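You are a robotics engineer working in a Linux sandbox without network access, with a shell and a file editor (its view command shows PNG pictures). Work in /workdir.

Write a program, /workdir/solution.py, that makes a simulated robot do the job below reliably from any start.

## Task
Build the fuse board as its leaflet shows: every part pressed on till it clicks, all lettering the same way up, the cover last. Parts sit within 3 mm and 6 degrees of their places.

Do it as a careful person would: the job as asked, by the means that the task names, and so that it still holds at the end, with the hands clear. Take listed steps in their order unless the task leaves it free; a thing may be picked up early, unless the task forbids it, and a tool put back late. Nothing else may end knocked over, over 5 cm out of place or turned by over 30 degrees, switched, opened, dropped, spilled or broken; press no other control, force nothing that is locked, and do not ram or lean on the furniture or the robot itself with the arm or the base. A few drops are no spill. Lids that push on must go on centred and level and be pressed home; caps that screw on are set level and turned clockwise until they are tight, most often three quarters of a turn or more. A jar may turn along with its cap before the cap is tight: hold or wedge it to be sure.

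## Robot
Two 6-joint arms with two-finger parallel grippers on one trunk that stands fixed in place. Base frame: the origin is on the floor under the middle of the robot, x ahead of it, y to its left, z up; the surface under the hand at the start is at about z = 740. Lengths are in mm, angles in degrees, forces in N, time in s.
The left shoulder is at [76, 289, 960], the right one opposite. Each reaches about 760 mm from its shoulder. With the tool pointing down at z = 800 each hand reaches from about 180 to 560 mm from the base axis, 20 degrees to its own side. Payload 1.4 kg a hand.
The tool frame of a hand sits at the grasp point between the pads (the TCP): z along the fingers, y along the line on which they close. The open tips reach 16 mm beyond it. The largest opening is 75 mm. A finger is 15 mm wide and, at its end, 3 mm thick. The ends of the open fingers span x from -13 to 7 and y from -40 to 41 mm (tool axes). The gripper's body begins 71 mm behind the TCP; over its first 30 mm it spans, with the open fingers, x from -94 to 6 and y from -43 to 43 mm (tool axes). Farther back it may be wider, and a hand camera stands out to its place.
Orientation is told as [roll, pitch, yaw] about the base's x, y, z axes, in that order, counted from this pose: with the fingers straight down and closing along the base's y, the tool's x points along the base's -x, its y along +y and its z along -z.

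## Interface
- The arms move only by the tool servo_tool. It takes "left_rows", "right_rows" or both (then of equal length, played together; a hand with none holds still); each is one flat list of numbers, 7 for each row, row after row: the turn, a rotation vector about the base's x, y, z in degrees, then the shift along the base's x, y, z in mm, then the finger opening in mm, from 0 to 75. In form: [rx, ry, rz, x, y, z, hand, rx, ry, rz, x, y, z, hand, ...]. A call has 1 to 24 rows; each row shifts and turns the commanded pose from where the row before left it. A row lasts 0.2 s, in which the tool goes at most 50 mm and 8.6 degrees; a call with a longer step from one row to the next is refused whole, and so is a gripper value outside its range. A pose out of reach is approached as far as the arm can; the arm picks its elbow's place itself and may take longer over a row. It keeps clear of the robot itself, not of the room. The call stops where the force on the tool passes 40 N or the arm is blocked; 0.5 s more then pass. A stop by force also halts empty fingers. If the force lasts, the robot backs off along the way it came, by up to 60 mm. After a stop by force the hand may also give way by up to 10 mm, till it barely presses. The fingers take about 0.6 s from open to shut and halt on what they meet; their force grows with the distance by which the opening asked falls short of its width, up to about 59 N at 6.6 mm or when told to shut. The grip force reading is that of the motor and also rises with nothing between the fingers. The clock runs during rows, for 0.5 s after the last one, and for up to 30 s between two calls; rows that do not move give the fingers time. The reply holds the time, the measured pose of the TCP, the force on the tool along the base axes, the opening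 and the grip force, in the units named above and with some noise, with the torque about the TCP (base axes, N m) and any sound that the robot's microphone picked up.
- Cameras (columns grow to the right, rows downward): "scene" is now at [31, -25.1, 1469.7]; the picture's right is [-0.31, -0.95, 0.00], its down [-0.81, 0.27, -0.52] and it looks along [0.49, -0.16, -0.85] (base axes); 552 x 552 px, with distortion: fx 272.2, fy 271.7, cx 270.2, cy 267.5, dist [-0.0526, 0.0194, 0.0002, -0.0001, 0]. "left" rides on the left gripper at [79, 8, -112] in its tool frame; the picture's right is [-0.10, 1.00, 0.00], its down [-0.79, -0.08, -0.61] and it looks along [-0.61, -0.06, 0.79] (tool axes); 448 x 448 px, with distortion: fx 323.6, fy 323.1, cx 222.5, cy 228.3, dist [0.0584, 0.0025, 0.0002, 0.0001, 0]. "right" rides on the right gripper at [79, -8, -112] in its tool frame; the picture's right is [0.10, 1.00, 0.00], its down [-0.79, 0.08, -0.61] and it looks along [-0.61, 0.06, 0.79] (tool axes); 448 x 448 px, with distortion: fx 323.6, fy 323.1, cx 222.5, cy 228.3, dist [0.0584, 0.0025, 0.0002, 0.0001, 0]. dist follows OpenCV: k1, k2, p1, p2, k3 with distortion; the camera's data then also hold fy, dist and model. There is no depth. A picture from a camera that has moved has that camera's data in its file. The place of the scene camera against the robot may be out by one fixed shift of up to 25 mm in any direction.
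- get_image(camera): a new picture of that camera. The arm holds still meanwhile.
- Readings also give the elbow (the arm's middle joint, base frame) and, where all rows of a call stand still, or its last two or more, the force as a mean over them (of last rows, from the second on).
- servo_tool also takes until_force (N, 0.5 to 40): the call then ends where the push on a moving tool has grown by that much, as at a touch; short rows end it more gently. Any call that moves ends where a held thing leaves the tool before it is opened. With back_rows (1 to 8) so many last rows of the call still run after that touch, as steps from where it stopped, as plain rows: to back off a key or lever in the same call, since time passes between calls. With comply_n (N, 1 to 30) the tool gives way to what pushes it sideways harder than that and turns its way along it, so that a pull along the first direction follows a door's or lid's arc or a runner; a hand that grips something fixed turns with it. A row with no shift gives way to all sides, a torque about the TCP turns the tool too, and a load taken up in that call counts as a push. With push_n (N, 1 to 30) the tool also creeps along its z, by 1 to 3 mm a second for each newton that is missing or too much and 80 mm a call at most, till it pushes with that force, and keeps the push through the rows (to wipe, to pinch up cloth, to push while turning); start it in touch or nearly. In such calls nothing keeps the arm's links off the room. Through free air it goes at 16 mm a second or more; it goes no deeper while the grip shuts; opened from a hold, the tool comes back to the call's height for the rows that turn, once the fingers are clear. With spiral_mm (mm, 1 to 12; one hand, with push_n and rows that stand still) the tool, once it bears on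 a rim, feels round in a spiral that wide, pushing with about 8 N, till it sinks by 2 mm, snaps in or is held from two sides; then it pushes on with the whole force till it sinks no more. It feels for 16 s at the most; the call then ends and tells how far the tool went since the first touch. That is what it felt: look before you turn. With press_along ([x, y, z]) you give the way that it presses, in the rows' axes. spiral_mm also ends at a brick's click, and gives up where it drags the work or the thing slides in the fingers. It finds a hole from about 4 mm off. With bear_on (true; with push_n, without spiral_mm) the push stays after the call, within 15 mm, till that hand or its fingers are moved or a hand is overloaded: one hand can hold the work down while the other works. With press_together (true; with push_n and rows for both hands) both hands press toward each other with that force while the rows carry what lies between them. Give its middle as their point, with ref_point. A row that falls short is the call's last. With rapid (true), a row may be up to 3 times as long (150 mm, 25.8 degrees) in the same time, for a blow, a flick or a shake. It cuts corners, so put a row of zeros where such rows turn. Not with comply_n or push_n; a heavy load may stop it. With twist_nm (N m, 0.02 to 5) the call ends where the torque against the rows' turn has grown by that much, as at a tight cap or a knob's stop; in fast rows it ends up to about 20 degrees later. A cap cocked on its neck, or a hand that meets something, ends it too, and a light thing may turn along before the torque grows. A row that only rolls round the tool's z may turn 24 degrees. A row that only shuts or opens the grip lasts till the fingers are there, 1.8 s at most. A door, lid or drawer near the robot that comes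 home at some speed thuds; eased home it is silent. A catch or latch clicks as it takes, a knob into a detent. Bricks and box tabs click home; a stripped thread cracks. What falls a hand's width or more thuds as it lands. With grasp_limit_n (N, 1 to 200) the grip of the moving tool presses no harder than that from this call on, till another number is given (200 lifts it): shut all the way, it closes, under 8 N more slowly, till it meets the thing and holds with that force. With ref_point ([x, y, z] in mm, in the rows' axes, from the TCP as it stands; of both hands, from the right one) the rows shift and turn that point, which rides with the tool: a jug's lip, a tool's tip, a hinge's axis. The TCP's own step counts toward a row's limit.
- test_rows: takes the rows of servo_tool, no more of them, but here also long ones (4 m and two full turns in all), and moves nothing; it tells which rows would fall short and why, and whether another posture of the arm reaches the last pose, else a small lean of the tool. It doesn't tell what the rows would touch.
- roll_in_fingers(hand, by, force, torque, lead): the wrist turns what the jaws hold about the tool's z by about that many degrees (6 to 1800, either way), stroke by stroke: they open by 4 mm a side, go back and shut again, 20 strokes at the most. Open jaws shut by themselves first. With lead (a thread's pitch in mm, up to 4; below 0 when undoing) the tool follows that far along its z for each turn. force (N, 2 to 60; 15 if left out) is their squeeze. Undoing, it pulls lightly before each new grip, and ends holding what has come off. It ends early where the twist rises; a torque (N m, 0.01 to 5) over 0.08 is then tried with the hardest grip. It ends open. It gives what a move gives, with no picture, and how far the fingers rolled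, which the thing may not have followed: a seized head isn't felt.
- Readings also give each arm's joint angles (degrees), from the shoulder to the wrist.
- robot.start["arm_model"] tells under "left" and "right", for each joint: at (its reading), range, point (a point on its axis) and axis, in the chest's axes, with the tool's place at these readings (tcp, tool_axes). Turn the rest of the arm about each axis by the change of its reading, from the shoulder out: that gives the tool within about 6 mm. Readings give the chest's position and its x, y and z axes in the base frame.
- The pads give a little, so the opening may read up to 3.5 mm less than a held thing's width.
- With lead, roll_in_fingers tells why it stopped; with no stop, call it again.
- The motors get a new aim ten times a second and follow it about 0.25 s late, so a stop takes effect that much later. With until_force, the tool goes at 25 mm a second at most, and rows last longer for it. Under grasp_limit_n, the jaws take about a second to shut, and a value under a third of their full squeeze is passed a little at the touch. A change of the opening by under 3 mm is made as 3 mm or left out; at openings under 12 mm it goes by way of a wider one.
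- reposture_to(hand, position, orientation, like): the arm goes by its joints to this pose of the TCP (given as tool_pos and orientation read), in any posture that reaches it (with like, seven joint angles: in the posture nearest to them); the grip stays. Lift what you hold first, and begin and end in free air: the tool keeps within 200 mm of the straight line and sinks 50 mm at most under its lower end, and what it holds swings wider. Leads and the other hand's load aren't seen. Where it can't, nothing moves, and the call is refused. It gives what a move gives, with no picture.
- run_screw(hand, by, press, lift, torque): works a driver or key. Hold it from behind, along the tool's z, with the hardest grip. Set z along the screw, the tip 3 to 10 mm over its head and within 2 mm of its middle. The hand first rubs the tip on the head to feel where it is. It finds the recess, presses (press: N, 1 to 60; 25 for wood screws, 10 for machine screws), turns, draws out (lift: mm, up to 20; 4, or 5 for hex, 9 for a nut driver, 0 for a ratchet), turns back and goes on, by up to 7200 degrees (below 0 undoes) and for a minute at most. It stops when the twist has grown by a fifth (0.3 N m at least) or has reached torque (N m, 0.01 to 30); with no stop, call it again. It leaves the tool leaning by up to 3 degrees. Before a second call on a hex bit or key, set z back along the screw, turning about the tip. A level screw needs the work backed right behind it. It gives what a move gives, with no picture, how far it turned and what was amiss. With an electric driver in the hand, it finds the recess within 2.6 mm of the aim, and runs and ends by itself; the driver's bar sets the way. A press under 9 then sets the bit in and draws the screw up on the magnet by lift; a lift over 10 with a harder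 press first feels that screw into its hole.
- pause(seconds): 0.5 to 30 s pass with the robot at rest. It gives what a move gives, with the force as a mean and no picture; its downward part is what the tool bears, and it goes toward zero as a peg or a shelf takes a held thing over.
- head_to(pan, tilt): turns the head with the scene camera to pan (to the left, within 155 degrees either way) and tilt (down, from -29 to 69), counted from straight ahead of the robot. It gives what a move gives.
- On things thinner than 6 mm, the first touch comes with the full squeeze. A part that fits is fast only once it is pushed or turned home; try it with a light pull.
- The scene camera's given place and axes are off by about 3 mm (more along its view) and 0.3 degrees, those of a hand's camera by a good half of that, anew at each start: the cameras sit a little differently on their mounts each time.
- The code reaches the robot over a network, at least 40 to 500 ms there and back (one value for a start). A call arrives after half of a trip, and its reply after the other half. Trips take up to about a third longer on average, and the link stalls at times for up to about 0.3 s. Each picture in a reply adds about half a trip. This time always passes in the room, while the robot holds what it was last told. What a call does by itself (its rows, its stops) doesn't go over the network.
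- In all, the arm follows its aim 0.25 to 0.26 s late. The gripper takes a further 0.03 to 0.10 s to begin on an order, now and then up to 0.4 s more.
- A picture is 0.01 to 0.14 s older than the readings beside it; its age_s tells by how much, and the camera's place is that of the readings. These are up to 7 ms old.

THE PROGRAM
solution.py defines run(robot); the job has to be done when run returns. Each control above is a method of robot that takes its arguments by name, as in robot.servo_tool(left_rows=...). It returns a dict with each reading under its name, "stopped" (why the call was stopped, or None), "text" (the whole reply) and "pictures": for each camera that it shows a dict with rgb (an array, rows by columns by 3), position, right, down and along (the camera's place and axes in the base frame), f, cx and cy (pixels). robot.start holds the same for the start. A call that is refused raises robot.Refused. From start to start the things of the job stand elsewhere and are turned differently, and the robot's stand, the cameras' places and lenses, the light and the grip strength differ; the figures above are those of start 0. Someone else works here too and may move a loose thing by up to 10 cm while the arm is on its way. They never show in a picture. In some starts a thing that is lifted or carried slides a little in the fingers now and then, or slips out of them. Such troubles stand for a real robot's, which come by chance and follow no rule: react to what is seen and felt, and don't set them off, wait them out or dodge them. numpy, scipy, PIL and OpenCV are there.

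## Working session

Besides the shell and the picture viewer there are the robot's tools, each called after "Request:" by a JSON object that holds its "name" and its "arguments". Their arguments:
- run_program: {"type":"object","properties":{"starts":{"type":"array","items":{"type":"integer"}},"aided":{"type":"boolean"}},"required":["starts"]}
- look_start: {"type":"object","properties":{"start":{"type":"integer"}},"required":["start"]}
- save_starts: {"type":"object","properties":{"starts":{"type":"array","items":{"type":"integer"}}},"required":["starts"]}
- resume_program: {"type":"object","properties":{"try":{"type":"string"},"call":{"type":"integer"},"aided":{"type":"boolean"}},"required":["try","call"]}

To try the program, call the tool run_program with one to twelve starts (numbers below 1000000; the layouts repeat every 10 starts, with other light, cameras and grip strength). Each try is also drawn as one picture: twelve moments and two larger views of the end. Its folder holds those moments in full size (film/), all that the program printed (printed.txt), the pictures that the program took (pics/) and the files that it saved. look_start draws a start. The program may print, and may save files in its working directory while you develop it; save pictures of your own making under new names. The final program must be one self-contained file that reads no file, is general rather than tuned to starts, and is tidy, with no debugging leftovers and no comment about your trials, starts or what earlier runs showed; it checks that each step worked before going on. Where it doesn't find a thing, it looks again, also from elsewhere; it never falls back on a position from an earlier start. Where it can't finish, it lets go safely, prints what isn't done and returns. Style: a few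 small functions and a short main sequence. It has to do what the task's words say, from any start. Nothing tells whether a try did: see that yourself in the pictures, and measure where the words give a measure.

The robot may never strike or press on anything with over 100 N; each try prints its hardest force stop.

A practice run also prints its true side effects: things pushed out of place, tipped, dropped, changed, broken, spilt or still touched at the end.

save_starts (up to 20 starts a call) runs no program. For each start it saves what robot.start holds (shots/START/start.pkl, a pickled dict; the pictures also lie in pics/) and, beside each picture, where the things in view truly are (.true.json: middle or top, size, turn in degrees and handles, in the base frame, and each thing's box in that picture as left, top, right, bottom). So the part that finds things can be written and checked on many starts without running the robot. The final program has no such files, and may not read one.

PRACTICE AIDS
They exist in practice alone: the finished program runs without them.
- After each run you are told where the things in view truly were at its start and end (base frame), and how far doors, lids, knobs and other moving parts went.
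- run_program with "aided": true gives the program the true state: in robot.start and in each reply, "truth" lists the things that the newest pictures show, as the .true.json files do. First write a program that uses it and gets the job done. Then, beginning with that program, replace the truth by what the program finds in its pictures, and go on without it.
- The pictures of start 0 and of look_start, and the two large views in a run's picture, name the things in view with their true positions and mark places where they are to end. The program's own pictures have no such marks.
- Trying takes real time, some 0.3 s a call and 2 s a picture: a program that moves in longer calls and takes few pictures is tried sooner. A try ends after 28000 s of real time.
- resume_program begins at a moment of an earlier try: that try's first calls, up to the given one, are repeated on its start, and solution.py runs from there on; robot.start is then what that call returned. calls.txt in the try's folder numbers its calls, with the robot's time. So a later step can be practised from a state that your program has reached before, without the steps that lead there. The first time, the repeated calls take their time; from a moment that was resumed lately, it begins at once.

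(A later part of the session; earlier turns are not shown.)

```bash
cd /workdir && cat src/f_bench.py src/g_task.py
```

```text
from d_find import *
from e_arm import *
# ---------------------------------------------------------------- keeping track of the table

SPOTS = np.pad(MAP_START + CELL * np.stack(np.indices(MAP_SIZE), -1), ((0, 0), (0, 0), (0, 1)))
HEAD_PANS = (-15, -25, -5)
NOOKS = [(x, y, 0) for x in (-70, 70) for y in (-60, 60)]


class Bench:
    """The robot, and what it knows of the things on the table."""

    def __init__(self, robot):
        self.robot, self.arms = robot, {side: Arm(robot, side) for side in SIDES}
        self.back, self.steps, self.things, self.lost, self.built = BACK, list(STEPS), [], [], False
        self.floor, self.shift, self.sightings, self.doubts = np.full(MAP_SIZE, OFF), np.zeros(3), [], 0

    @property
    def board(self):
        for thing in self.things:
            if thing.kind is self.back:
                return thing
        raise Trouble('the back is not found')

    @property
    def clicks(self):
        """How many parts have clicked on and have not popped off again."""
        return sum(arm.clicks for arm in self.arms.values())

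    @property
    def fitted(self):
        return STEPS[:len(STEPS) - len(self.steps)]

    @property
    def wanted(self):
        return [kind for kind in SMALL if kind in dict(self.steps)]

    def missing(self):
        return Counter([LEAFLET, self.back, *(kind for kind, _ in self.steps)]) - Counter(t.kind for t in self.things)

    def add(self, kind):
        """Makes the part of the next step one with the board."""
        board, kind.failed, self.doubts = self.board, [], 0
        boxes = board.shape.boxes + shifted(kind.shape.boxes, self.steps.pop(0)[1])
        self.back = Kind('board', boxes, 3, board.kind.weight + kind.weight, holds=RAIL)
        self.things = [Thing(self.back, board.T) if t is board else t for t in self.things]

    def forget(self, thing):
        self.things = [t for t in self.things if t is not thing]
        self.lost.append(thing)

    def doubt(self, kind):
        """Has the next survey look for a part from elsewhere: also on the big things, and among surplus parts."""
        surplus = Counter(t.kind for t in self.things if t.kind in SMALL) - Counter(kind for kind, _ in self.steps)
        self.things = [t for t in self.things if t.kind not in surplus]
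        nooks = [t.T @ pose(nook) for t in self.things if t.kind in (self.back, COVER) for nook in NOOKS]
        self.lost.append(Thing(kind, nooks[self.doubts % len(nooks)]))
        self.doubts += 1

    def ground(self, *without):
        return Ground([t for t in self.things if t not in without], self.floor)

    def park(self, *sides):
        for arm in (self.arms[side] for side in sides):
            if not arm.parked:
                arm.travel(PARK[arm.side], self.ground())

    def arm(self, side):
        """An arm to work with; the other one is taken out of its way."""
        self.park(*set(SIDES) - {side})
        if self.arms[side].parked:
            self.arms[side].reset()
        return self.arms[side]

    def overview(self):
        """A picture from the head, with the arms out of the way."""
        self.park(*SIDES)
        self.robot.head_to(pan=HEAD_PANS[self.doubts % 3], tilt=55)
        view = View(self.robot.get_image(camera='scene')['pictures']['scene'])
        view.T[:3, 3] += self.shift
        return Paint(view)

    def track(self, paint):
        """Follows the known things in a picture from the head, and returns those that it does not show."""
        lost = []
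        for thing in self.things:
            score, T = paint.slide(thing.shape, thing.T, 24, 30)
            if thing.kind not in SMALL:
                shoved = paint.slide(thing.shape, thing.T, 110, 14)[1]
                score, T = ranked([(score + .015, T), *(paint.polish(thing.shape, U) for U in (T, shoved))])[0]
            if score > (.22 if thing.kind in SMALL else .45) and not thing.perched:
                thing.T = T
                paint.claim(thing.shape, T)
            else:
                lost.append(thing)
        return lost

    def chart(self, paint):
        """Maps the table's top and the clutter that no known thing explains; bulky clutter gets a wide berth."""
        top = paint.top()
        odd = top * ~paint.table * ~paint.shaded * (1 - cv2.dilate(paint.taken, np.ones((7, 7))))
        kinds = top + cv2.morphologyEx(odd, cv2.MORPH_OPEN, np.ones((4, 4)))
        self.floor = paint.view.at(kinds, paint.view.project(pose((0, 0, TABLE)), SPOTS))
        self.floor[cv2.dilate(cv2.erode(np.uint8(self.floor == CLUTTER), disc(12)), disc(44)) > 0] = CLUTTER

    def calibrate(self, paint, thing):
        """Shifts the head camera so that it sees things where the hands' cameras do."""
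        eye = paint.view.T[:3, 3]
        eye -= self.shift
        score, T = paint.slide(thing.shape, thing.T, 40, 30)
        if score > .5:
            ray = unit(apply(T, thing.shape.mid) - eye)
            self.sightings.append((np.eye(3) - np.outer(ray, ray), thing.middle - eye))
            self.shift = np.linalg.solve(sum(across for across, _ in self.sightings) + .2 * np.eye(3),
                                         sum(across @ way for across, way in self.sightings))
        eye += self.shift

    def views(self, spot, distance):
        """Looks at a spot with a hand's camera, then from a second side; yields the arm and its picture."""
        ground = self.ground()
        views = viewpoints(np.r_[spot, TABLE + 25], distance, ground)
        views = views[len(views) * (self.doubts % 4) // 20:]
        for side, tool in views[:1] + [v for v in views if apart(v[1], views[0][1])[1] > 60][:1]:
            arm = self.arm(side)
            arm.opening = 75
            arm.travel(tool, ground)
            yield arm, Paint(arm.look())

    def inspect(self, spot, kinds, distance):
        """What a hand's camera makes out on the table at a spot; None if nothing."""
        known = [t for t in self.things if t.kind in SMALL or t.kind not in kinds]
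        for arm, paint in self.views(spot, distance):
            score, T, kind = identify(paint, kinds, spot, 35, known)
            if score > (.37 if kind in BARS else .42):
                return Thing(kind, kind.shape.settled(arm.calibrate(kind.shape, T)))

    def retrace(self, lost):
        """Looks for a part where it was last known to be; it may have come to lie on something."""
        for _, paint in self.views(lost.spot, 150):
            score, T = rummage(paint, lost.kind, lost.spot, self.things)
            thing = Thing(lost.kind, T)
            if score > .47:
                return self.things.append(thing if thing.perched else Thing(lost.kind, lost.shape.settled(T)))

    def search(self, paint):
        """Finds what is missing: the head's picture tells where to look, a hand's camera what lies there."""
        for kind in [kind for kind in self.missing() if kind not in SMALL]:
            score, T = find(paint, kind)
            if score < .45:
                continue
            self.things.append(Thing(kind, T))
            if kind is not LEAFLET:
                self.chart(paint)
                self.calibrate(paint, self.inspect(self.things[-1].spot, [kind], 170) or self.things[-1])
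                self.things[-1].T = T = paint.slide(kind.shape, T, 30, 30)[1]
            paint.claim(kind.shape, T)
        self.chart(paint)
        for _ in range(sum(self.missing().values()) + 4):
            spots = blobs(paint)
            if not self.missing() or not spots:
                break
            thing = self.inspect(spots[0], self.wanted, 110)
            if thing:
                self.calibrate(paint, thing)
                self.things.append(thing)
                paint.claim(thing.shape, paint.slide(thing.shape, thing.T, 20, 30)[1])
            if not thing or norm(thing.spot - spots[0]) > 35:
                paint.claim(MARKER, pose((*spots[0], TABLE + 25)))

    def survey(self):
        """Brings the knowledge of the table up to date."""
        paint = self.overview()
        for thing in self.track(paint):
            self.forget(thing)
        if self.missing():
            self.search(paint)
            paint = self.overview()
            for thing in self.track(paint):
                paint.claim(thing.shape, thing.T)
        self.chart(paint)
        for thing in self.lost[:-3:-1]:
            if thing.kind in SMALL and thing.kind in self.missing():
                self.retrace(thing)
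from f_bench import *
# ---------------------------------------------------------------- picking up and putting down

HALF_TURN = pose(R=rot(0, 0, 180))


def widening(view, shape, guess, frame, tries, others):
    """The best match of a shape; a wider try (doubt, span) is made if the first is poor, and kept if clearly better."""
    score, T = match(view, shape, Guess(guess, frame, tries[0][0]), tries[0][1], others)
    wider = match(view, shape, Guess(guess, frame, tries[1][0]), tries[1][1], others) if score < .47 else (0, T)
    return wider if wider[0] > score + .05 else (score, T)


def locate(arm, view, thing, T):
    """The pose of a thing near T as the hand's camera shows it."""
    others = [(arm.held[0].shape, arm.T @ arm.held[1])] if arm.held else []
    tries = (np.repeat((4, 1.2), 3), 10), (np.repeat((10, 2.5), 3), 40)
    score, T = widening(view, thing.shape, T, pose(arm.T[:3, 3]), tries, others)
    if score < .25:
        raise Trouble(f'the {thing.kind.name} is not where it should be')
    return T


def gauge(arm, view, others=()):
    """Measures how the held thing sits between the fingers."""
    thing, T = arm.held
    tries = ((1.5, .7, 1.5, .7, 1.5, .7), 8), ((4, 1.5, 4, .7, 4, .7), 18)
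    score, T = widening(view, thing.shape, arm.T @ T, arm.T, tries, others)
    if score > .25:
        arm.held = thing, inv(arm.T) @ T
    return score


def recognise(bench, arm, thing):
    """The pose of the thing before the hand; what is known of it is put right if it is not as expected."""
    paint, others = Paint(arm.look()), [t for t in bench.things if t is not thing]
    score, T, kind = judge(paint, thing.kind, Guess(thing.T, pose(arm.T[:3, 3]), (10, 10, 10, 2.5, 2.5, 4)), 40)
    spot = Thing(kind, T).spot if score > .3 else thing.spot
    afresh = identify(paint, bench.wanted if kind in SMALL else [kind], spot, 25, others)
    score, T, kind = ranked([(score + .04, T, kind), afresh])[0]
    if score > .4:
        T = arm.calibrate(kind.shape, T)
        for U in (T, T @ HALF_TURN)[:1 + (kind in (*BARS, COVER))]:
            if kind is thing.kind and max(np.divide(apart(U, thing.T), (30, 14))) < 1:
                return U
        bench.things.append(Thing(kind, kind.shape.settled(T)))
    bench.forget(thing)
    raise Trouble(f'the {thing.kind.name} is not as expected')


def line_up(arm, thing, T, tool):
    """Brings the hand in line with a pose in the thing's frame, a little short of it; returns the thing's pose."""
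    for _ in range(4):
        arm.line(backed(T @ tool, 33))
        T = locate(arm, arm.look(), thing, T)
        if norm((inv(arm.T) @ T @ tool)[:2, 3] * (.7, 1)) < 3:
            break
    return T


def reach(bench, move):
    """Brings the hand to its place on a thing; returns the arm and the thing's pose."""
    arm, thing, tool = bench.arm(move.side), move.thing, move.grasp.T
    arm.opening = move.grasp.opening or 75
    arm.travel(backed(thing.T @ tool, LOOK_FROM), bench.ground())
    T = locate(arm, arm.look(), thing, thing.T) if thing.perched else recognise(bench, arm, thing)
    arm.opening = move.grasp.opening
    T = line_up(arm, thing, T, tool)
    arm.line(T @ tool, 5, free=False)
    return arm, T


def pick(bench, move):
    """Grips and lifts a thing, and returns the arm that holds it."""
    (arm, T), thing, grasp = reach(bench, move), move.thing, move.grasp
    miss = inv(arm.T) @ T @ grasp.T
    arm.grip(0)
    if abs(arm.width - grasp.width + 1) > 3.5:
        raise Trouble(f'the grip on the {thing.kind.name} failed')
    bench.things.remove(thing)
    arm.held = thing, pose(miss[:3, 3] * (1, 0, 1), rot(0, rotvec(miss[:3, :3])[1], 0)) @ inv(grasp.T)
    arm.grasp, arm.squeeze = grasp, GENTLE if thing.kind in SMALL else FIRM
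    arm.follow(arm.joints(lifted(arm.side, arm.T, 30)))
    gauge(arm, arm.look())
    return arm


def let_go(arm, opening):
    arm.held, arm.emptied, arm.squeeze = None, False, FIRM
    arm.relax()
    arm.grip(min(75, opening))
    arm.line(backed(arm.T, 35), free=False)


def put_down(bench, arm, goal):
    """Lowers the held thing at a place till the table bears it."""
    arm.travel(raised(goal @ inv(arm.held[1]), 25), bench.ground())
    gauge(arm, arm.look())
    thing, held = arm.held
    tool = goal @ inv(held)
    for depth in range(-3, 45, 5):
        arm.line(raised(tool, -depth), 7, free=False)
        if arm.T[2, 3] > tool[2, 3] - depth + 5:
            break
    thing.T = thing.shape.settled(arm.T @ held)
    bench.things.append(thing)
    let_go(arm, arm.width + 16)


def put_back(bench, arm):
    """Puts the held thing down where it came from; if that fails, picks another place for the next try."""
    thing, ground = arm.held[0], bench.ground()
    try:
        put_down(bench, arm, thing.T)
    except (Trouble, bench.robot.Refused):
        goals, cramped = places(thing.kind, ground, [thing.shape.settled(thing.T)[:3, :3]])
        if arm.held and len(goals):
            costs = grasp_costs(thing.kind, goals, ground, [arm.grasp])[:, SIDES.index(arm.side), 0] + cramped
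            thing.T = goals[(costs + 20 * (norm(goals[:, :2, 3] - thing.spot, axis=1) < 60)).argmin()]
        raise


def drag(bench, move):
    """Draws a thing over the table with the shut fingertips on its top."""
    arm, T = reach(bench, move)
    tools = [pose(shift) @ T @ move.grasp.T for shift in np.linspace(0, (move.goal - move.thing.T)[:3, 3], 14)]
    push = 5 + 1.5 * max(1.3, move.thing.kind.weight)
    forces = np.outer(np.arange(14) > 0, .4 * push * unit((tools[-1] - tools[0])[:3, 3])) - push * UP
    path = [q + arm.torque_shift(q, force, U[:3, 3]) for q, force, U in zip(arm.joints(tools), forces, tools)]
    arm.follow(path, free=False)
    if arm.T[2, 3] < tools[-1][2, 3] - 9:
        raise Trouble(f'the fingers slid off the {move.thing.kind.name}')
    move.thing.T = move.thing.shape.settled(arm.T @ inv(move.grasp.T))
    let_go(arm, 0)
```

```bash
cd /workdir && cat src/h_fit.py src/i_main.py; cat dev/lg.sh; ls dev runs | head -120
```

```text
from g_task import *
# ---------------------------------------------------------------- fitting a part

class Fit:
    """The way of a held part into its seat on the board."""

    def __init__(self, bench, arm, goal):
        self.arm, self.board, self.kind = arm, bench.board, arm.held[0].kind
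        self.seat, self.T = inv(self.board.T) @ goal, self.board.T
        self.way = way_in(self.kind)

    @property
    def shift(self):
        """The part's shift from its seat in the board's axes."""
        return (inv(self.T) @ self.arm.T @ self.arm.held[1] - self.seat)[:3, 3]

    def tool(self, change):
        """The tool's pose with the part shifted from its seat, and leaning."""
        return self.T @ off_seat(self.kind, self.seat, change) @ inv(self.arm.held[1])

    def look(self):
        """Finds board and part anew."""
        view = self.arm.look()
        self.T = locate(self.arm, view, self.board, self.T)
        self.board.T = self.board.shape.settled(self.T)
        gauge(self.arm, view, [(self.board.shape, self.T)])

    def slide(self, lean, twist):
        """Goes the way into the seat, with some more lean and twist; tells whether the part clicked."""
        steps = np.vstack([np.linspace(a, b, 5)[1:] for a, b in itertools.pairwise(self.way)])
        if self.kind in MODULES:
            steps[:, 4:6] += lean, twist
        point = (self.tool(np.zeros(6)) if self.kind is COVER else self.T @ self.seat)[:3, 3]
        path = self.arm.joints([self.tool(step[:6]) for step in steps])
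        pushes = [self.arm.torque_shift(q, self.T[:3, :3] @ step[6:], point) for q, step in zip(path, steps)]
        return 'snap' in self.arm.follow(path + pushes, free=False)

    def seated(self, slack):
        """Whether the part is seen to lie in its seat."""
        self.look()
        return (abs(self.shift) < np.add((5, 5, 7) if self.kind is COVER else (3.5, 2.5, 4.2), slack)).all()

    def press(self):
        """Presses the part till it clicks. The cover is held too far from its middle for that, and is pressed later."""
        return self.kind is COVER or self.arm.press((self.T @ self.seat)[:3, 3], self.T[:3, :2] @ self.way[-1, 6:8])

    def back_off(self):
        """Lifts the part off again. The cover is first drawn out from under the levers."""
        self.arm.relax()
        aside = pose(self.T[:3, 1] * (-6 - self.shift[1]) * (self.kind is COVER)) @ self.arm.T
        self.arm.follow(self.arm.joints([raised(aside, z) for z in np.linspace(0, self.way[0, 2] - 5, 5)]), free=False)


def insert(bench, arm, goal):
    """Brings the held part into its seat, and tries that a few times in slightly different ways."""
    fit, ground = Fit(bench, arm, goal), bench.ground()
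    if apply(inv(arm.held[1]), hand_points(arm.width))[:, 2].min() < 7.5:
        raise Trouble(f'the {fit.kind.name} is held too low')
    start, above = fit.way[0, :6], fit.way[0, :6].copy()
    above[2] = max(start[2] + 10, 8 - ground.clearance(apply(goal, arm.held[0].shape.bulk), 16))
    arm.travel(fit.tool(above), ground)
    fit.look()
    arm.squeeze = FIRM
    arm.line(fit.tool(above))
    for slack, lean, twist in ((0, 0, 0), (.3, 1.2, 0), (.6, 1.5, .8), (.9, 2, -.8)):
        arm.line(fit.tool(start))
        fit.look()
        if fit.slide(lean, twist) or fit.seated(slack) and fit.press():
            bench.add(fit.kind)
            let_go(arm, arm.width + (7 if fit.kind in BARS else 12))
            return
        fit.back_off()
    raise Trouble(f'the {fit.kind.name} does not click')


def press_home(bench, kind, seat):
    """Presses with the fingertips on a part in its place: on its top, or on both sides of the cover's window."""
    spot, opening = ((0, 0, 47), 64) if kind is COVER else ((0, 0, 28) if kind in BARS else (0, 6, 66), 0)
    board, point = bench.board, np.add(seat, spot)
    tools = {lean: backed(pose(point, rot(0, lean[0], 0) @ rot(0, 0, lean[1]) @ DOWN), 17)
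             for lean in itertools.product(range(-24, 25, 6), (0, 180))}
    side, lean = max(itertools.product(SIDES, tools), key=lambda way: min(
        15, *leeway(way[0], np.array([backed(board.T @ tools[way[1]], k) for k in (0, 50)]))) - abs(way[1][0]) / 3)
    arm = bench.arm(side)
    arm.opening = opening
    arm.travel(backed(board.T @ tools[lean], 50), bench.ground())
    T = line_up(arm, board, locate(arm, arm.look(), board, board.T), tools[lean])
    arm.line(raised(T @ tools[lean], -3), 5, free=False)
    arm.press(apply(T, point), rocking=.12 * T[:3, 1])
    let_go(arm, opening)


def fasten(bench, clicks):
    """Presses the fitted parts again, the last one first, till that many have clicked."""
    for kind, seat in bench.fitted[::-1]:
        if bench.clicks < clicks and (bench.steps or kind in MODULES):
            press_home(bench, kind, seat)


def close(bench):
    """Presses the cover home, once all that lies under it is fast."""
    fasten(bench, len(STEPS) - 1)
    press_home(bench, *STEPS[-1])
    fasten(bench, len(STEPS))
    bench.built = bench.clicks >= len(STEPS)
from h_fit import *
# ---------------------------------------------------------------- the job

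MOVES_PER_PART, CLOSING_TRIES = 14, 5
AWKWARD = 32


def detours(bench, part, seat):
    """Moves that may help to fit an awkward part: of itself, the board or a neighbour. They cost what follows, too."""
    board = bench.board
    near = [t for t in bench.things if t.kind in (*SMALL, COVER) and t is not part
            and norm(apply(t.T, t.shape.bulk)[:, :2] - part.spot, axis=1).min() < 120]
    for move in [plan_drag(part, bench.ground(part)), plan_back(board, bench.ground(board)),
                 *(plan_aside(t, bench.ground(t), part.spot) for t in near)]:
        if np.isfinite(move.cost):
            after = {t: Thing(t.kind, move.goal) if t is move.thing else t for t in bench.things}
            then = plan_fit(after.pop(part), Ground(after.values(), bench.floor), after[board], seat)
            yield move._replace(cost=MOVE_COST + move.cost / 2 + min(then.cost, 80))


def next_move(bench, kind, seat):
    """The best move toward fitting a part of this kind."""
    board, gain = bench.board, 3 if kind in (*BARS, MAIN) else 10
    for thing in (t for t in bench.things if t.perched):
        move = plan_aside(thing, bench.ground(thing), board.spot)
        if np.isfinite(move.cost):
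            return move
    move = plan_back(board, bench.ground(board))
    if move.cost + gain < unhandy(board.T):
        return move
    parts = [t for t in bench.things if t.kind is kind]
    if not parts:
        bench.doubt(kind)
        raise Trouble(f'the {kind.name} is not found')
    move = best(*(plan_fit(part, bench.ground(part), board, seat) for part in parts))
    if move.cost > AWKWARD:
        move = best(move, *(detour for part in parts for detour in detours(bench, part, seat)))
    if move.cost == np.inf:
        raise Trouble(f'no way is found to take the {kind.name}')
    return move


def work(bench):
    """Looks at the table and makes one move."""
    bench.survey()
    if not bench.steps:
        return close(bench)
    fasten(bench, len(bench.fitted))
    move = next_move(bench, *bench.steps[0])
    try:
        if isinstance(move.grasp, Touch):
            drag(bench, move)
        else:
            (insert if move.final else put_down)(bench, pick(bench, move), move.goal)
    except (Trouble, bench.robot.Refused):
        move.thing.kind.failed.append((move.side, move.grasp))
        raise


def recover(bench):
    """Puts what is still held back where it came from, and frees the hands."""
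    for arm in bench.arms.values():
        if arm.held and arm.width > 2 and not arm.emptied:
            put_back(bench, arm)
        elif arm.opening == 0:
            if arm.held:
                bench.forget(Thing(arm.held[0].kind, arm.T @ arm.held[1]))
            let_go(arm, arm.width + 16)


def clear_hands(bench):
    bench.park(*SIDES)


def attempt(action, bench):
    """Does something, and tells whether that went without trouble."""
    try:
        recover(bench)
        action(bench)
        return True
    except (Trouble, bench.robot.Refused, IndexError, ValueError) as trouble:
        print(trouble)
        return False


def run(robot):
    bench, moves = Bench(robot), Counter()
    while not bench.built and moves[len(bench.steps)] < (MOVES_PER_PART if bench.steps else CLOSING_TRIES):
        moves[len(bench.steps)] += 1
        attempt(work, bench)
    for _ in range(3):
        if attempt(clear_hands, bench):
            break
    if bench.steps:
        print('Not fitted: ' + ', '.join(kind.name for kind, _ in bench.steps))
    else:
        print('The fuse board is built.' if bench.built else 'Not every part was heard to click.')
#!/bin/bash
# lg.sh run from to [v]
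f=$(ls -d /workdir/runs/$1*|head -1)/log.txt
if [ -z "$4" ]; then awk -v a=$2 -v b=$3 '$1>=a && $1<=b' $f | grep -v "follow\|match\|stops so far: .'\]\|expected 0\|calibrated"
else awk -v a=$2 -v b=$3 '$1>=a && $1<=b' $f; fi | awk '!/\*\* moved/ || n[$5 $6]++<3' | sed 's/track lost \(\[[^]]*\]\).*back \(\[[^]]*\] y[-0-9]*\).*/track lost \1 \2/; s/  */ /g' | cut -c1-150 | head -${N:-70}
dev:
back.pkl
bar.pkl
calib.py
callmap.py
cams.npy
cast.py
cback.py
cback2.py
cbar.py
cov.py
drags.py
fits.pkl
forces.py
fresh.py
fresh.txt
gather.py
hooks.py
ins.py
kcal.py
kcal2.py
kcal3.py
kcal4.py
kcal5.py
kcal6.py
lagfit.py
lagfit2.py
lg.sh
miss.py
nocover.py
perch.py
pl.py
plot.py
rec.py
rel.py
resume.txt
selfc.py
selfc2.py
selfc3.py
shifts.pkl
shoves.py
show.py
sim1.txt
slips.py
snapload.py
sub.py
t1.py
t2.py
tann.py
tback.py
tid.py
tid2.py
tips.pkl
tips.py
tips2.py
trials.py
truth.py
tscene.py
x0.py
x1.py
x10.py
x11.py
x12.py
x2.py
x3.py
x4.py
x5.py
x6.py
x7.py
x8.py
x9.py

runs:
002_start1
003_start0
004_start0
005_start4
006_start0
007_start4
008_start12
008_start4
008_start7
009_start4
010_start4
011_start4
012_start4
013_start4
014_start4
015_start20
015_start21
016_start22
016_start23
016_start24
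016_start25
016_start26
016_start27
016_start28
016_start29
017_start24
018_start24
019_start24
020_start24
020_start25
021_start28
022_start20
023_start20
024_start28
025_start28
026_start28
027_start28
028_start28
029_start28
030_start28
031_start28
032_start28
033_start20
033_start21
033_start22
034_start28
035_start21
```

```bash
cd /workdir && for r in 071_start333 071_start337 068_start327 068_start323; do echo == $r; cat runs/$r/printed.txt | cut -c1-200 | tail -12; grep -n -i "stopped\|trouble" runs/$r/log.txt | grep -v "stops so far: .'\]" | cut -c1-220 | head -12; done
```

```text
== 071_start333
the main isolator is not as expected
the right arm is off its way
the right arm does not reach there
the right arm does not reach there
The fuse board is built.
calls 727 t 1394.0 cpu 148
159:149  319    !! servo_tool ["right hand out of reach, approached as far as the arm can: row 5 (row 5: the arm would meet the robot's body; short by 29.0 mm and 6.0 degrees)", 'stopped in row 6 (right hand): the arm wa
275:249  502 TROUBLE the main isolator is not as expected
543:479  930    !! reposture_to ['stopped (right hand): the force on the tool passed its limit at 40 N (the readings are from after the stop); the commanded pose is now the measured one'] stopped (right hand): the force 
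544:479  930 TROUBLE the right arm is off its way
613:538 1045 TROUBLE the right arm does not reach there
622:545 1064 TROUBLE the right arm does not reach there
833:727 1394 TROUBLE The fuse board is built.
834:727 1394 TROUBLE calls 727 t 1394.0 cpu 148
== 071_start337
the right arm stopped in row 1 (right hand): the held thing left the tool; the commanded pose is now the measured one
the left arm stopped in row 6 (left hand): the force on the tool passed its limit at 40 N (the readings are from after the stop); the commanded pose is now the measured one
The fuse board is built.
calls 782 t 1901.7 cpu 154
451:400  953    !! servo_tool ['stopped in row 1 (right hand): the held thing left the tool; the commanded pose is now the measured one'] stopped in row 1 (right hand): the held thing left the tool; the commanded pose is
452:401  954 TROUBLE the right arm stopped in row 1 (right hand): the held thing left the tool; the commanded pose is now the measured one
740:664 1633    !! servo_tool ['stopped in row 2 (left hand): the force on the tool passed its limit at 40 N (the readings are from after the stop); the commanded pose is now the measured one'] stopped in row 2 (left han
741:666 1637    !! servo_tool ['stopped in row 6 (left hand): the force on the tool passed its limit at 40 N (the readings are from after the stop); the commanded pose is now the measured one'] stopped in row 6 (left han
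742:667 1638 TROUBLE the left arm stopped in row 6 (left hand): the force on the tool passed its limit at 40 N (the readings are from after the stop); the commanded pose is now the measured one
877:782 1902 TROUBLE The fuse board is built.
878:782 1902 TROUBLE calls 782 t 1901.7 cpu 154
== 068_start327
the back is not where it should be
the grip on the blue neutral bar failed
the grip on the green earth bar failed
the left arm stopped in row 2 (left hand): the force on the tool passed its limit at 40 N (the readings are from after the stop); the commanded pose is now the measured one
the green breaker is not as expected
The fuse board is built.
calls 754 t 1615.5 cpu 142
58: 58  162 TROUBLE the back is not where it should be
138:133  318 TROUBLE the grip on the blue neutral bar failed
240:225  511 TROUBLE the grip on the green earth bar failed
299:279  624    !! servo_tool ['heard: snap', 'stopped in row 5 (right hand): the force on the tool passed its limit at 40 N (the readings are from after the stop); the commanded pose is now the measured one'] stopped in
731:637 1364    !! servo_tool ['stopped in row 2 (left hand): the force on the tool passed its limit at 40 N (the readings are from after the stop); the commanded pose is now the measured one'] stopped in row 2 (left han
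732:638 1365 TROUBLE the left arm stopped in row 2 (left hand): the force on the tool passed its limit at 40 N (the readings are from after the stop); the commanded pose is now the measured one
750:654 1398 TROUBLE the green breaker is not as expected
869:754 1616 TROUBLE The fuse board is built.
870:754 1616 TROUBLE calls 754 t 1615.5 cpu 142
== 068_start323
the right arm stopped in row 6 (right hand): the held thing left the tool; the commanded pose is now the measured one
the fault current breaker is not as expected
the right arm does not reach there
the right arm does not reach there
The fuse board is built.
calls 725 t 1423.6 cpu 142
235:211  436    !! servo_tool ['stopped in row 6 (right hand): the held thing left the tool; the commanded pose is now the measured one'] stopped in row 6 (right hand): the held thing left the tool; the commanded pose is
236:212  437 TROUBLE the right arm stopped in row 6 (right hand): the held thing left the tool; the commanded pose is now the measured one
337:303  618 TROUBLE the fault current breaker is not as expected
565:495  986 TROUBLE the right arm does not reach there
619:535 1071 TROUBLE the right arm does not reach there
842:725 1424 TROUBLE The fuse board is built.
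843:725 1424 TROUBLE calls 725 t 1423.6 cpu 142
```

```bash
cd /workdir && cat dev/hooks.py; cat dev/forces.py
```

```text
import pickle,time,traceback
LOG=open('log.txt','w');REC=[];STATE=dict(calls=0,truth=[],t=0,pic=0,nth=-1)
def log(*a): print('%3d %4.0f'%(STATE['calls'],STATE['t']),*a,file=LOG,flush=True)
SEEN={}
def moved(truth):
    held=[a.held[0].kind for a in STATE.get('arms',{}).values() if a.held]+STATE.get('last',[])
    for o in truth:
        if o['name'][:7] in('black l','green l'):
            both=sorted(tuple(p['centre']) for p in truth if p['name']==o['name'])
            if len(both)<2: continue
        old=SEEN.setdefault(o['name'],[]);new=np.r_[o['centre'],o['yaw'],o['tilt']];n=2 if o['name'][:7] in('black l','green l') else 1
        if o['name'] not in KIND: continue
        d=[norm((p-new)[:3]) for p in old]
        if len(old)<n and (not d or min(d)>12): old.append(new);continue
        if n==2 and min(d)>3.5:
            other=[p['centre'] for p in truth if p['name']==o['name'] and p is not o][0]
            d=[-norm(p[:3]-other) for p in old];k=int(np.argmin(d))
            if KIND[o['name']] not in held: log('   ** moved',o['name'],old[k],'->',new)
            old[k]=new;continue
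        k=int(np.argmin(d))
        if d[k]>3.5:
            if KIND[o['name']] not in held and KIND[o['name']] not in STATE.get('built',[]): log('   ** moved',o['name'],old[k],'->',new)
            old[k]=new
class Spy:
    def __init__(s,robot): s.r=robot;s.start=robot.start;s.Refused=robot.Refused
    def __getattr__(s,name):
        f=getattr(s.r,name)
        def call(**k):
            r=f(**k);STATE['calls']+=1;STATE['t']=r.get('time',STATE['t'])
            if r.get('truth'): moved(r['truth'])
            if name=='get_image': STATE['truth']=r.get('truth',[]);STATE['nth']+=1;STATE['pic']=(STATE['calls'],k['camera'],STATE['nth'])
            heard=[l[:300] for l in r['text'].split('\n') if l.strip() and not l.strip().startswith(('time:','left_','right_','chest','head pan','truth','stops so far',' stops so far','left joints allow','right joints allow'))] if name!='get_image' else []
            if heard or r.get('stopped'): log('   !!',name,heard,r.get('stopped'))
            return r
        return call
def kname(shape):
    for k in (BACK,COVER,LEAFLET,*SMALL):
        if k.shape is shape: return k.name
    return 'board%d'%len(shape.boxes)
def truth_near(p,r=45):
    return ['%s %s y%d t%d z%s'%(o['name'][:11],o['centre'][:2],o['yaw'],o['tilt'],o['foot_top_z'][0]) for o in STATE['truth'] if norm(np.array(o['centre'][:2])-p[:2])<r]
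def truth_board():
    B=[o for o in STATE['truth'] if o['name']=='fuse board back']
    if not B: return ''
    B=B[0];R=rot(0,0,B['yaw']);out=['back %s y%d t%d'%(B['centre'][:2],B['yaw'],B['tilt'])]
    for o in STATE['truth']:
        d=(np.array(o['centre'])-B['centre'])@R
        if o is not B and abs(d[0])<115 and abs(d[1])<85: out.append('%s(%.1f,%.1f,%.0f y%d t%d)'%(o['name'][:5],d[0],d[1],o['foot_top_z'][0]-740,(o['yaw']-B['yaw']+180)%360-180,o['tilt']))
    return ' '.join(out)
def wrap(owner,name,before=None,after=None):
    f=owner[name] if isinstance(owner,dict) else getattr(owner,name)
    def g(*a,**k):
        if before: before(*a,**k)
        r=f(*a,**k)
        if after: after(r,*a,**k)
        return r
    if isinstance(owner,dict): owner[name]=g
    else: setattr(owner,name,g)
G=globals()
def a_look(r,arm):
    m=MOUNT_SHIFTS[arm.mount.argmax()];r.tool,r.width,r.pic,r.fix=arm.T,arm.width,STATE['pic'],arm.T@pose(m)@inv(arm.reading)
    if norm(m-STATE.get(arm.side,99))>.9: STATE[arm.side]=m;log('    mount',arm.side,m)
wrap(Arm,'look',after=a_look)
QUIET=[0]
def a_match(r,view,shape,guess,span,others=()):
    if QUIET[0]: return
    d=inv(guess.frame)@r[1]@inv(guess.T)@guess.frame
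    log('    match',kname(shape),'%.2f'%r[0],six(d),'pic',view.pic[0])
    REC.append(dict(fix=view.fix,pic=view.pic,nth=view.pic[2],tool=view.tool,width=view.width,shape=kname(shape),guess=guess.T,frame=guess.frame,doubt=guess.certainty**-.5,span=span,T=r[1],score=r[0],others=[(kname(s),T) for s,T in others],truth=STATE['truth']))
wrap(G,'match',after=a_match)
def b_id(*a,**k): QUIET[0]=1
def a_id(r,paint,kinds,spot,span,known=()):
    QUIET[0]=0;view=paint.view
    if r[2] is None: return log('    identify nothing',spot,truth_near(spot))
    t=Thing(r[2],r[1]);log('    identify',r[2].name,'%.2f'%r[0],t.middle,'off',t.spot-spot,'yaw %d up %.2f'%(yaw_of(r[1]),r[1][2,2]),truth_near(t.spot,30),'pic',view.pic[0])
    REC.append(dict(fix=view.fix,pic=view.pic,nth=view.pic[2],tool=view.tool,width=view.width,shape=kname(r[2].shape),T=r[1],score=r[0],others=[],truth=STATE['truth']))
wrap(G,'identify',b_id,a_id)
def a_rum(r,paint,kind,spot,known):
    QUIET[0]=0;view=paint.view;t=Thing(kind,r[1]);log('    rummage',kind.name,'%.2f'%r[0],t.middle,'off',t.spot-spot,'up',r[1][2,:3],[s for s in truth_near(spot,110) if s[:7]==kind.name[:7] or s[:6]==kind.name[:6]],'pic',view.pic[0])
    REC.append(dict(fix=view.fix,pic=view.pic,nth=view.pic[2],tool=view.tool,width=view.width,shape=kind.name,T=r[1],score=r[0],others=[],truth=STATE['truth'],spot=spot,known=[(kname(t.shape),t.T) for t in STATE['bench'].things]))
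wrap(G,'rummage',b_id,a_rum)
wrap(G,'judge',after=lambda r,p,k,g,s:QUIET[0] or log('    expected %.2f'%r[0]))
def a_track(r,bench,paint):
    log('  track lost',[t.kind.name for t in r],'shift',bench.shift,truth_board())
wrap(Bench,'track',after=a_track)
wrap(G,'reach',lambda b,m:log('PICK',m.thing.kind.name,m.thing.spot,m.side,getattr(m.grasp,'axis','DRAG'),getattr(m.grasp,'angle',m.goal[:2,3]-m.thing.T[:2,3]),'lean %.0f cost %.0f'%(np.degrees(np.arccos(-(m.thing.T@m.grasp.T)[2,2].clip(-1,1))),m.cost)))
wrap(G,'pick',after=lambda r,b,m:log('  held w %.1f'%r.width,six(r.held[1]@m.grasp.T)))
wrap(G,'put_down',lambda b,a,g:log('PUT',g[:3,3],'yaw %d'%yaw_of(g)))
wrap(Arm,'calibrate',after=lambda r,a,s,T:log('    calibrated',a.side[0],ERRORS[a.side],apply(r,s.mid),'tilt %.1f'%apart(r,s.settled(r))[1]))
wrap(G,'press_home',lambda b,k,s:log('PRESS',k.name,s,'clicks',b.clicks),lambda r,b,k,s:log('  clicks',b.clicks))
wrap(G,'let_go',lambda a,o:log('  let_go',a.T[:3,3],a.reply[a.side+'_ft_force']))
wrap(G,'insert',lambda b,a,g:snap(b,(a.side,g)) or log('INSERT',a.held[0].kind.name,'q',joints_for(a.side,g@inv(a.held[1]))),lambda r,*a:log('  -> True'))
wrap(Fit,'look',after=lambda r,f,*a:log('   off',f.shift,truth_board().split(' ',1)[-1][:22],truth_board()[-30:]))
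def a_follow(r,arm,path,free=True):
    if VERBOSE: log('      follow %d'%len(path),int(free),arm.side[0],arm.held[0].kind.name[:5] if arm.held else '-','err',(arm.T-tool_at(arm.side,path[-1]))[:3,3],np.array2string(arm.q-path[-1],precision=2),'F',arm.reply[arm.side+'_ft_force'])
    if free: FOL.append((arm.side,arm.held[0].kind.name if arm.held else '',arm.q,path[-1],arm.bias,arm.friction))
FOL=[]
wrap(Arm,'follow',after=a_follow)
VERBOSE=1
import glob,os
def names():
    N={k:v for k,v in G.items() if isinstance(v,(Kind,type)) and k[0]!='_' and (not isinstance(v,type) or v.__module__==Kind.__module__)}
    N.update({k+'.shape':v.shape for k,v in list(N.items()) if isinstance(v,Kind)});N['Bench']=_Bench
    return N
def snap(bench,stage):
    ids={id(v):k for k,v in names().items()};ids[id(bench.robot)]='robot'
    class P(pickle.Pickler):
        def persistent_id(s,o): return ids.get(id(o))
    os.makedirs('snaps',exist_ok=True)
    with open('snaps/%d_%.1f.pkl'%(STATE['calls'],STATE['t']),'wb') as f: P(f).dump((bench,stage,STATE['calls'],dict(ERRORS),{}))
def unsnap(robot):
    fs=[glob.glob(f'/workdir/runs/{run}*/snaps/{call}_*.pkl')[0] for run,call in (l.split() for l in open('/workdir/dev/resume.txt'))]
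    f=min(fs,key=lambda f:abs(float(f[:-4].split('_')[-1])-robot.start['time']));N=names();N['robot']=robot
    class U(pickle.Unpickler):
        def persistent_load(s,k): return N[k]
    bench,stage,STATE['calls'],E,D=U(open(f,'rb')).load();ERRORS.update(E);[setattr(s,'bulk',s.rim) for s in [bench.back.shape] if hasattr(s,'rim')];bench.back.shape.__dict__.setdefault('centroid',bench.back.shape.mid);bench.back.__dict__.setdefault('failed',[]);STATE['t']=robot.start['time'];log('resumed',f,bench.arms['right'].reading[:3,3]-robot.start['right_tool_pos'])
    bench.__dict__.setdefault('built',False);bench.__dict__.setdefault('lost',[]);bench.__dict__.setdefault('doubts',0)
    for a in bench.arms.values(): a.__dict__.setdefault('squeeze',200);a.__dict__.setdefault('emptied',False);a.__dict__.setdefault('grasp',None)
    if stage:
        real=G['recover']
        def first(b):
            G['recover']=real
            G['insert'](b,b.arms[stage[0]],stage[1])
        G['recover']=first
    return bench
_Bench=Bench
def Bench(robot):
    b=unsnap(robot) if robot.start['time']>0 else _Bench(robot);STATE['arms']=b.arms;STATE['bench']=b;return b
wrap(G,'reach',lambda b,m:STATE.update(last=[m.thing.kind],built=[k for k,_ in STEPS[:len(STEPS)-len(b.steps)] if k not in [k for k,_ in b.steps]]))
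wrap(G,'work',lambda b:snap(b,None))
def print(*a,_p=print,**k):
    if 'file' not in k and a and isinstance(a[0],(IndexError,ValueError)): log(traceback.format_exc());_p('BUG')
    if 'file' not in k: _p('%3d %4.0f TROUBLE'%(STATE['calls'],STATE['t']),*a,file=LOG,flush=True)
    _p(*a,**k)
_run=run
def run(robot):
    t0=time.process_time()
    try: _run(Spy(robot))
    except SystemExit: pass
    except Exception:
        log(traceback.format_exc());print(traceback.format_exc()[-400:])
    finally:
        pickle.dump(REC,open('rec.pkl','wb'));pickle.dump(FOL,open('fol.pkl','wb'));print('calls',STATE['calls'],'t',STATE['t'],'cpu %.0f'%(time.process_time()-t0))
import glob,re,sys
for pat in sys.argv[1:]:
  for f in sorted(glob.glob(f'/workdir/runs/{pat}*/log.txt')):
    L=open(f).read().split('\n');out=[];name=''
    for i,l in enumerate(L):
        if ' INSERT ' in l: name=l.split('INSERT ')[1][:2]
        if ' PRESS ' in l: name='P'+l.split('PRESS ')[1][:2]
        if "heard: snap" in l:
            n=0;j=i-1
            while 'follow 1 ' in L[j] or '!!' in L[j]: n+='follow 1 ' in L[j];j-=1
            nxt=[x for x in L[i+1:i+5] if 'follow' in x]
            F=re.search(r'F \[(.*)\]',nxt[0]).group(1).split(',')[2].strip() if nxt else '?'
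            out.append('%s%d/%.0f%s'%(name,9+3*n if nxt and 'follow 1 ' in nxt[0] else 0,float(F),'!' if 'stopped' in l else ''))
    print(f.split('/')[-2][4:],' '.join(out))
```

```bash
cd /workdir && N=60 dev/lg.sh 071_start333 455 550 v | cut -c1-170; sed -n 150,165p runs/071_start333/log.txt | cut -c1-330
```

```text
455 886 follow 1 1 r blue err [1.1 0.4 0.2] [ 0.01 0.24 -0.4 0.09 0.08 0.18] F [9.5, 4.6, 0.3]
456 888 follow 7 1 r blue err [-0.3 1.5 -0.3] [ 0.15 -0. 0.06 -0.18 -0.12 0.14] F [-1.0, 0.0, 2.0]
457 888 match board74 0.61 [-1.1 2.5 0.5 0.2 0.2 0.3] pic 457
457 888 match blue breaker 0.59 [-0. 0.2 -0.1 -0.3 0.1 -0.1] pic 457
457 888 off [ 4.6 -0.4 23.2] [458.0, -169.0] y101 t t0) blue (14.1,-0.7,28 y0 t2)
459 895 follow 24 0 r blue err [ 8.1 3.2 10.3] [ 0.09 -0.85 -1.16 0.22 0.49 -0.02] F [2.0, 2.7, 8.1]
460 895 match board74 0.60 [-0.1 -2. -1.3 0.1 -0. -0.3] pic 460
460 895 match blue breaker 0.69 [ 0.4 0. -0.6 0.1 -0. -0.1] pic 460
460 895 off [0. 0.6 1.3] [458.0, -169.0] y101 t y0 t0) blue (9.2,0.2,6 y0 t1)
461 896 follow 1 0 r blue err [14.7 4.7 21. ] [ 0.2 -2.26 -1.5 0.17 1.32 -0.11] F [2.9, 1.3, 12.8]
462 897 follow 1 0 r blue err [19.5 5.1 27.4] [ 0.22 -2.96 -1.95 0.31 2. 0.02] F [0.7, 2.0, 14.4]
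463 899 follow 1 0 r blue err [24.9 5.1 34. ] [ 0.21 -3.71 -2.38 0.4 2.79 -0. ] F [-0.3, 2.5, 17.9]
464 900 follow 1 0 r blue err [30.2 6. 39.7] [ 0.27 -4.4 -2.77 0.37 3.49 0.07] F [1.4, 1.9, 21.1]
465 902 follow 1 0 r blue err [34.3 5.7 45.2] [ 0.27 -5.21 -2.9 0.42 4.23 0.16] F [1.0, 0.1, 22.7]
466 903 follow 1 0 r blue err [39.8 6.1 50.7] [ 0.25 -5.9 -3.29 0.49 4.88 -0.06] F [-1.0, 2.0, 24.7]
467 905 !! servo_tool ['heard: snap'] None
467 905 follow 1 0 r blue err [45.4 6.5 55.4] [ 0.23 -6.48 -3.7 0.47 5.56 0.12] F [0.2, 0.8, 26.8]
467 905 let_go [ 452.7 -156.1 805. ] [0.2, 0.8, 26.8]
470 909 follow 4 0 r - err [-1.7 -1. -1.6] [-0.02 0.17 0.13 0.21 -0.03 -0.03] F [0.6, -0.5, -4.8]
470 909 -> True
472 915 follow 22 1 r - err [-1.3 -0.9 0. ] [ 0.15 0.19 -0.11 0.23 0.73 -0.01] F [5.3, -2.8, 2.6]
474 916 track lost [] [458.0, -169.0] y101
474 916 PICK black breaker [543.2 -7.6] right y 15.0 lean 15 cost 4
476 927 follow 22 1 r - err [ 5.4 5.8 -5.5] [ 0.36 0.45 0.54 -2.59 -0.03 0.07] F [-12.6, -4.4, -1.5]
477 927 match black breaker 0.60 [12.9 5.2 7.7 0.9 -0.7 -0.1] pic 477
477 927 expected 0.65
477 927 identify black breaker 0.64 [557.4 -0.8 785.9] off [0. 0.] yaw -81 up 1.00 ['black lever [545.0, -7.0] y-82 t0 z740.0'] pic 477
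477 927 calibrated r [-0. 0.7 0.1 4.5 0.3 1.2 19. -0.1 1.3] [557.1 -1. 784.2] tilt 0.9
479 930 !! reposture_to ['stopped (right hand): the force on the tool passed its limit at 40 N (the readings are from after the stop); the commanded p
479 930 TROUBLE the right arm is off its way
481 937 follow 23 1 r - err [-0.2 1. 3. ] [-0.03 0.03 -0.7 0.84 -0.29 -0.15] F [5.4, -2.2, 2.5]
483 938 track lost [] [458.0, -169.0] y101
483 938 PICK black breaker [430.3 -11.8] right y 7.5 lean 8 cost 9
486 952 follow 25 1 r - err [-1.1 1.8 -1. ] [ 0.21 0.3 -0.29 0.17 -0.15 -0.06] F [-7.3, -6.2, -0.5]
487 952 match black breaker 0.61 [ 1. 1.1 -0.5 0.9 0. -0.2] pic 487
487 952 expected 0.75
487 952 identify black breaker 0.75 [431.2 -9.2 777.8] off [ 0. -0.1] yaw -94 up 1.00 ['black lever [430.0, -12.0] y-95 t0 z740.0'] pic 487
487 952 calibrated r [ 0. 0.8 0.1 4.5 0.4 1.2 19. 0.2 1.6] [431.3 -9.3 777.3] tilt 0.8
488 955 follow 5 1 r - err [-0.6 0.9 1.2] [ 0.15 -0.45 0.52 -0.43 0.01 -0.09] F [-0.3, 0.8, 3.0]
489 955 match black breaker 0.63 [-1.5 0.8 0. 0.1 0.1 -0.1] pic 489
490 958 follow 7 0 r - err [-0.2 -2.3 -1. ] [-0.24 0.11 0.04 0.24 -0.11 -0.06] F [-0.6, -1.5, 2.5]
492 961 follow 3 1 r black err [ 1.2 -0.2 -0.5] [-0.12 -0.07 0.23 -0.44 -0.02 -0.07] F [1.5, -0.4, -3.9]
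493 961 match black breaker 0.58 [-0.2 0.7 -0.3 0.7 0. -0.2] pic 493
493 961 held w 44.8 [-2.6 0.7 -0.9 0.7 -0.2 -0.2]
493 961 PUT [413.3 9.2 740. ] yaw -40
494 965 follow 11 1 r black err [ 0.8 -2.1 -2.5] [-0.27 0.15 0.31 -0.29 -0.03 -0.02] F [8.2, 7.7, -3.1]
495 965 match black breaker 0.56 [ 0.2 -0.3 -0.1 -0.4 -0. -0.1] pic 495
496 967 follow 3 0 r black err [ 0.8 -1.3 -0.2] [-0.22 -0.03 0.11 -0.06 -0.08 -0.04] F [0.0, -1.9, 2.0]
497 968 follow 1 0 r black err [ 2.6 -0.6 2.5] [-0.21 -0.17 -0.28 0.12 0.19 0.09] F [0.5, 0.7, 5.7]
498 969 follow 2 0 r black err [2.2 0.3 7. ] [-0.18 -0.56 -0.65 0.82 -0.02 0.05] F [2.0, -1.4, 7.4]
498 969 let_go [420.1 6.1 806.5] [2.0, -1.4, 7.4]
501 973 follow 4 0 r - err [-1. -0.6 -1.4] [ 0.06 0.08 0.2 0.03 0.07 -0.19] F [-0.8, 1.0, -4.2]
503 980 follow 26 1 r - err [-0. -0. -0.1] [ 0. 0.29 -0.21 0.24 0.02 0.01] F [5.4, -3.6, 2.4]
505 981 track lost [] [458.0, -169.0] y101
505 981 PICK black breaker [419.1 6.2] right y -7.5 lean 8 cost 2
508 993 follow 25 1 r - err [0.5 2.6 0.1] [ 0.17 0.16 -0.3 -0.18 -0.11 0.2 ] F [-8.8, -7.3, -1.1]
509 993 match black breaker 0.59 [ 0.4 -0.3 -0.7 -0.1 0.3 -0.5] pic 509
509 993 expected 0.52
509 993 identify black breaker 0.51 [418.8 5.6 777.3] off [0. 0.] yaw -41 up 1.00 ['black lever [418.0, 5.0] y-41 t0 z740.0'] pic 509
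509 993 calibrated r [ 0. 0.8 0.1 4.4 0.4 1.3 18.8 0.2 1.7] [419.1 5.8 777.5] tilt 0.2
140  303       follow 1 0 r blue  err [43.5  9.5 21.2] [-0.17 -2.05 -1.88 -5.46 -0.52  0.16] F [3.4, 3.3, 10.4]
141  305       follow 1 0 r blue  err [54.3 14.  25.5] [ 0.2  -2.63 -2.37 -6.71 -0.6   0.04] F [1.9, 2.3, 13.5]
142  306       follow 1 0 r blue  err [65.  14.8 28.6] [-0.03 -3.19 -2.69 -8.06 -0.61 -0.01] F [2.0, 2.3, 14.4]
143  308       follow 1 0 r blue  err [75.7 17.4 31.2] [-0.02 -3.72 -3.   -9.54 -0.77 -0.09] F [1.0, 2.5, 17.0]
144  310       follow 1 0 r blue  err [87.4 20.2 33.9] [ -0.01  -4.28  -3.48 -10.93  -0.83   0.16] F [2.0, 2.5, 19.9]
145  312       follow 1 0 r blue  err [99.3 22.9 36.4] [  0.04  -4.92  -3.97 -12.23  -0.87  -0.06] F [4.2, 2.9, 19.4]
146  314       follow 1 0 r blue  err [109.1  25.   35.1] [  0.01  -4.94  -4.45 -13.54  -0.96   0.06] F [2.5, 2.2, 22.3]
147  316    !! servo_tool ["right hand out of reach, approached as far as the arm can: row 7 (row 7: the arm would meet the robot's body; short by 14.0 mm and 3.0 degrees)"] None
148  317       follow 1 0 r blue  err [131.6  29.   46.9] [ -0.11  -7.    -5.6  -15.07  -1.01   0.04] F [-1.0, -0.1, 6.7]
149  319    !! servo_tool ["right hand out of reach, approached as far as the arm can: row 5 (row 5: the arm would meet the robot's body; short by 29.0 mm and 6.0 degrees)", 'stopped in row 6 (right hand): the arm was blocked; the commanded pose is now the measured one'] stopped in row 6 (right hand): the arm was blocked; the co
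150  320       follow 1 0 r blue  err [142.7  32.4  49.2] [  0.14  -8.09  -5.79 -16.43  -0.86   0.18] F [1.0, 0.3, 2.6]
153  324       follow 5 0 r blue  err [-0.4 -0.3 -1.5] [-0.03  0.32 -0.01 -0.1  -0.   -0.04] F [-0.5, -0.6, -6.0]
154  326       follow 6 1 r blue  err [ 1.1 -1.   1. ] [-0.14 -0.31  0.23 -0.36  0.07 -0.2 ] F [-6.3, -2.5, 0.5]
155  326     match back 0.73 [-3.3  1.7 -0.6  0.2  0.1 -0. ] pic 155
155  326     match blue neutral bar 0.38 [-0.5 -0.2  1.5  0.4 -3.3 -0.4] pic 155
155  326     match blue neutral bar 0.42 [-0.  -0.2  1.   0.3 -4.9 -0.1] pic 155
```

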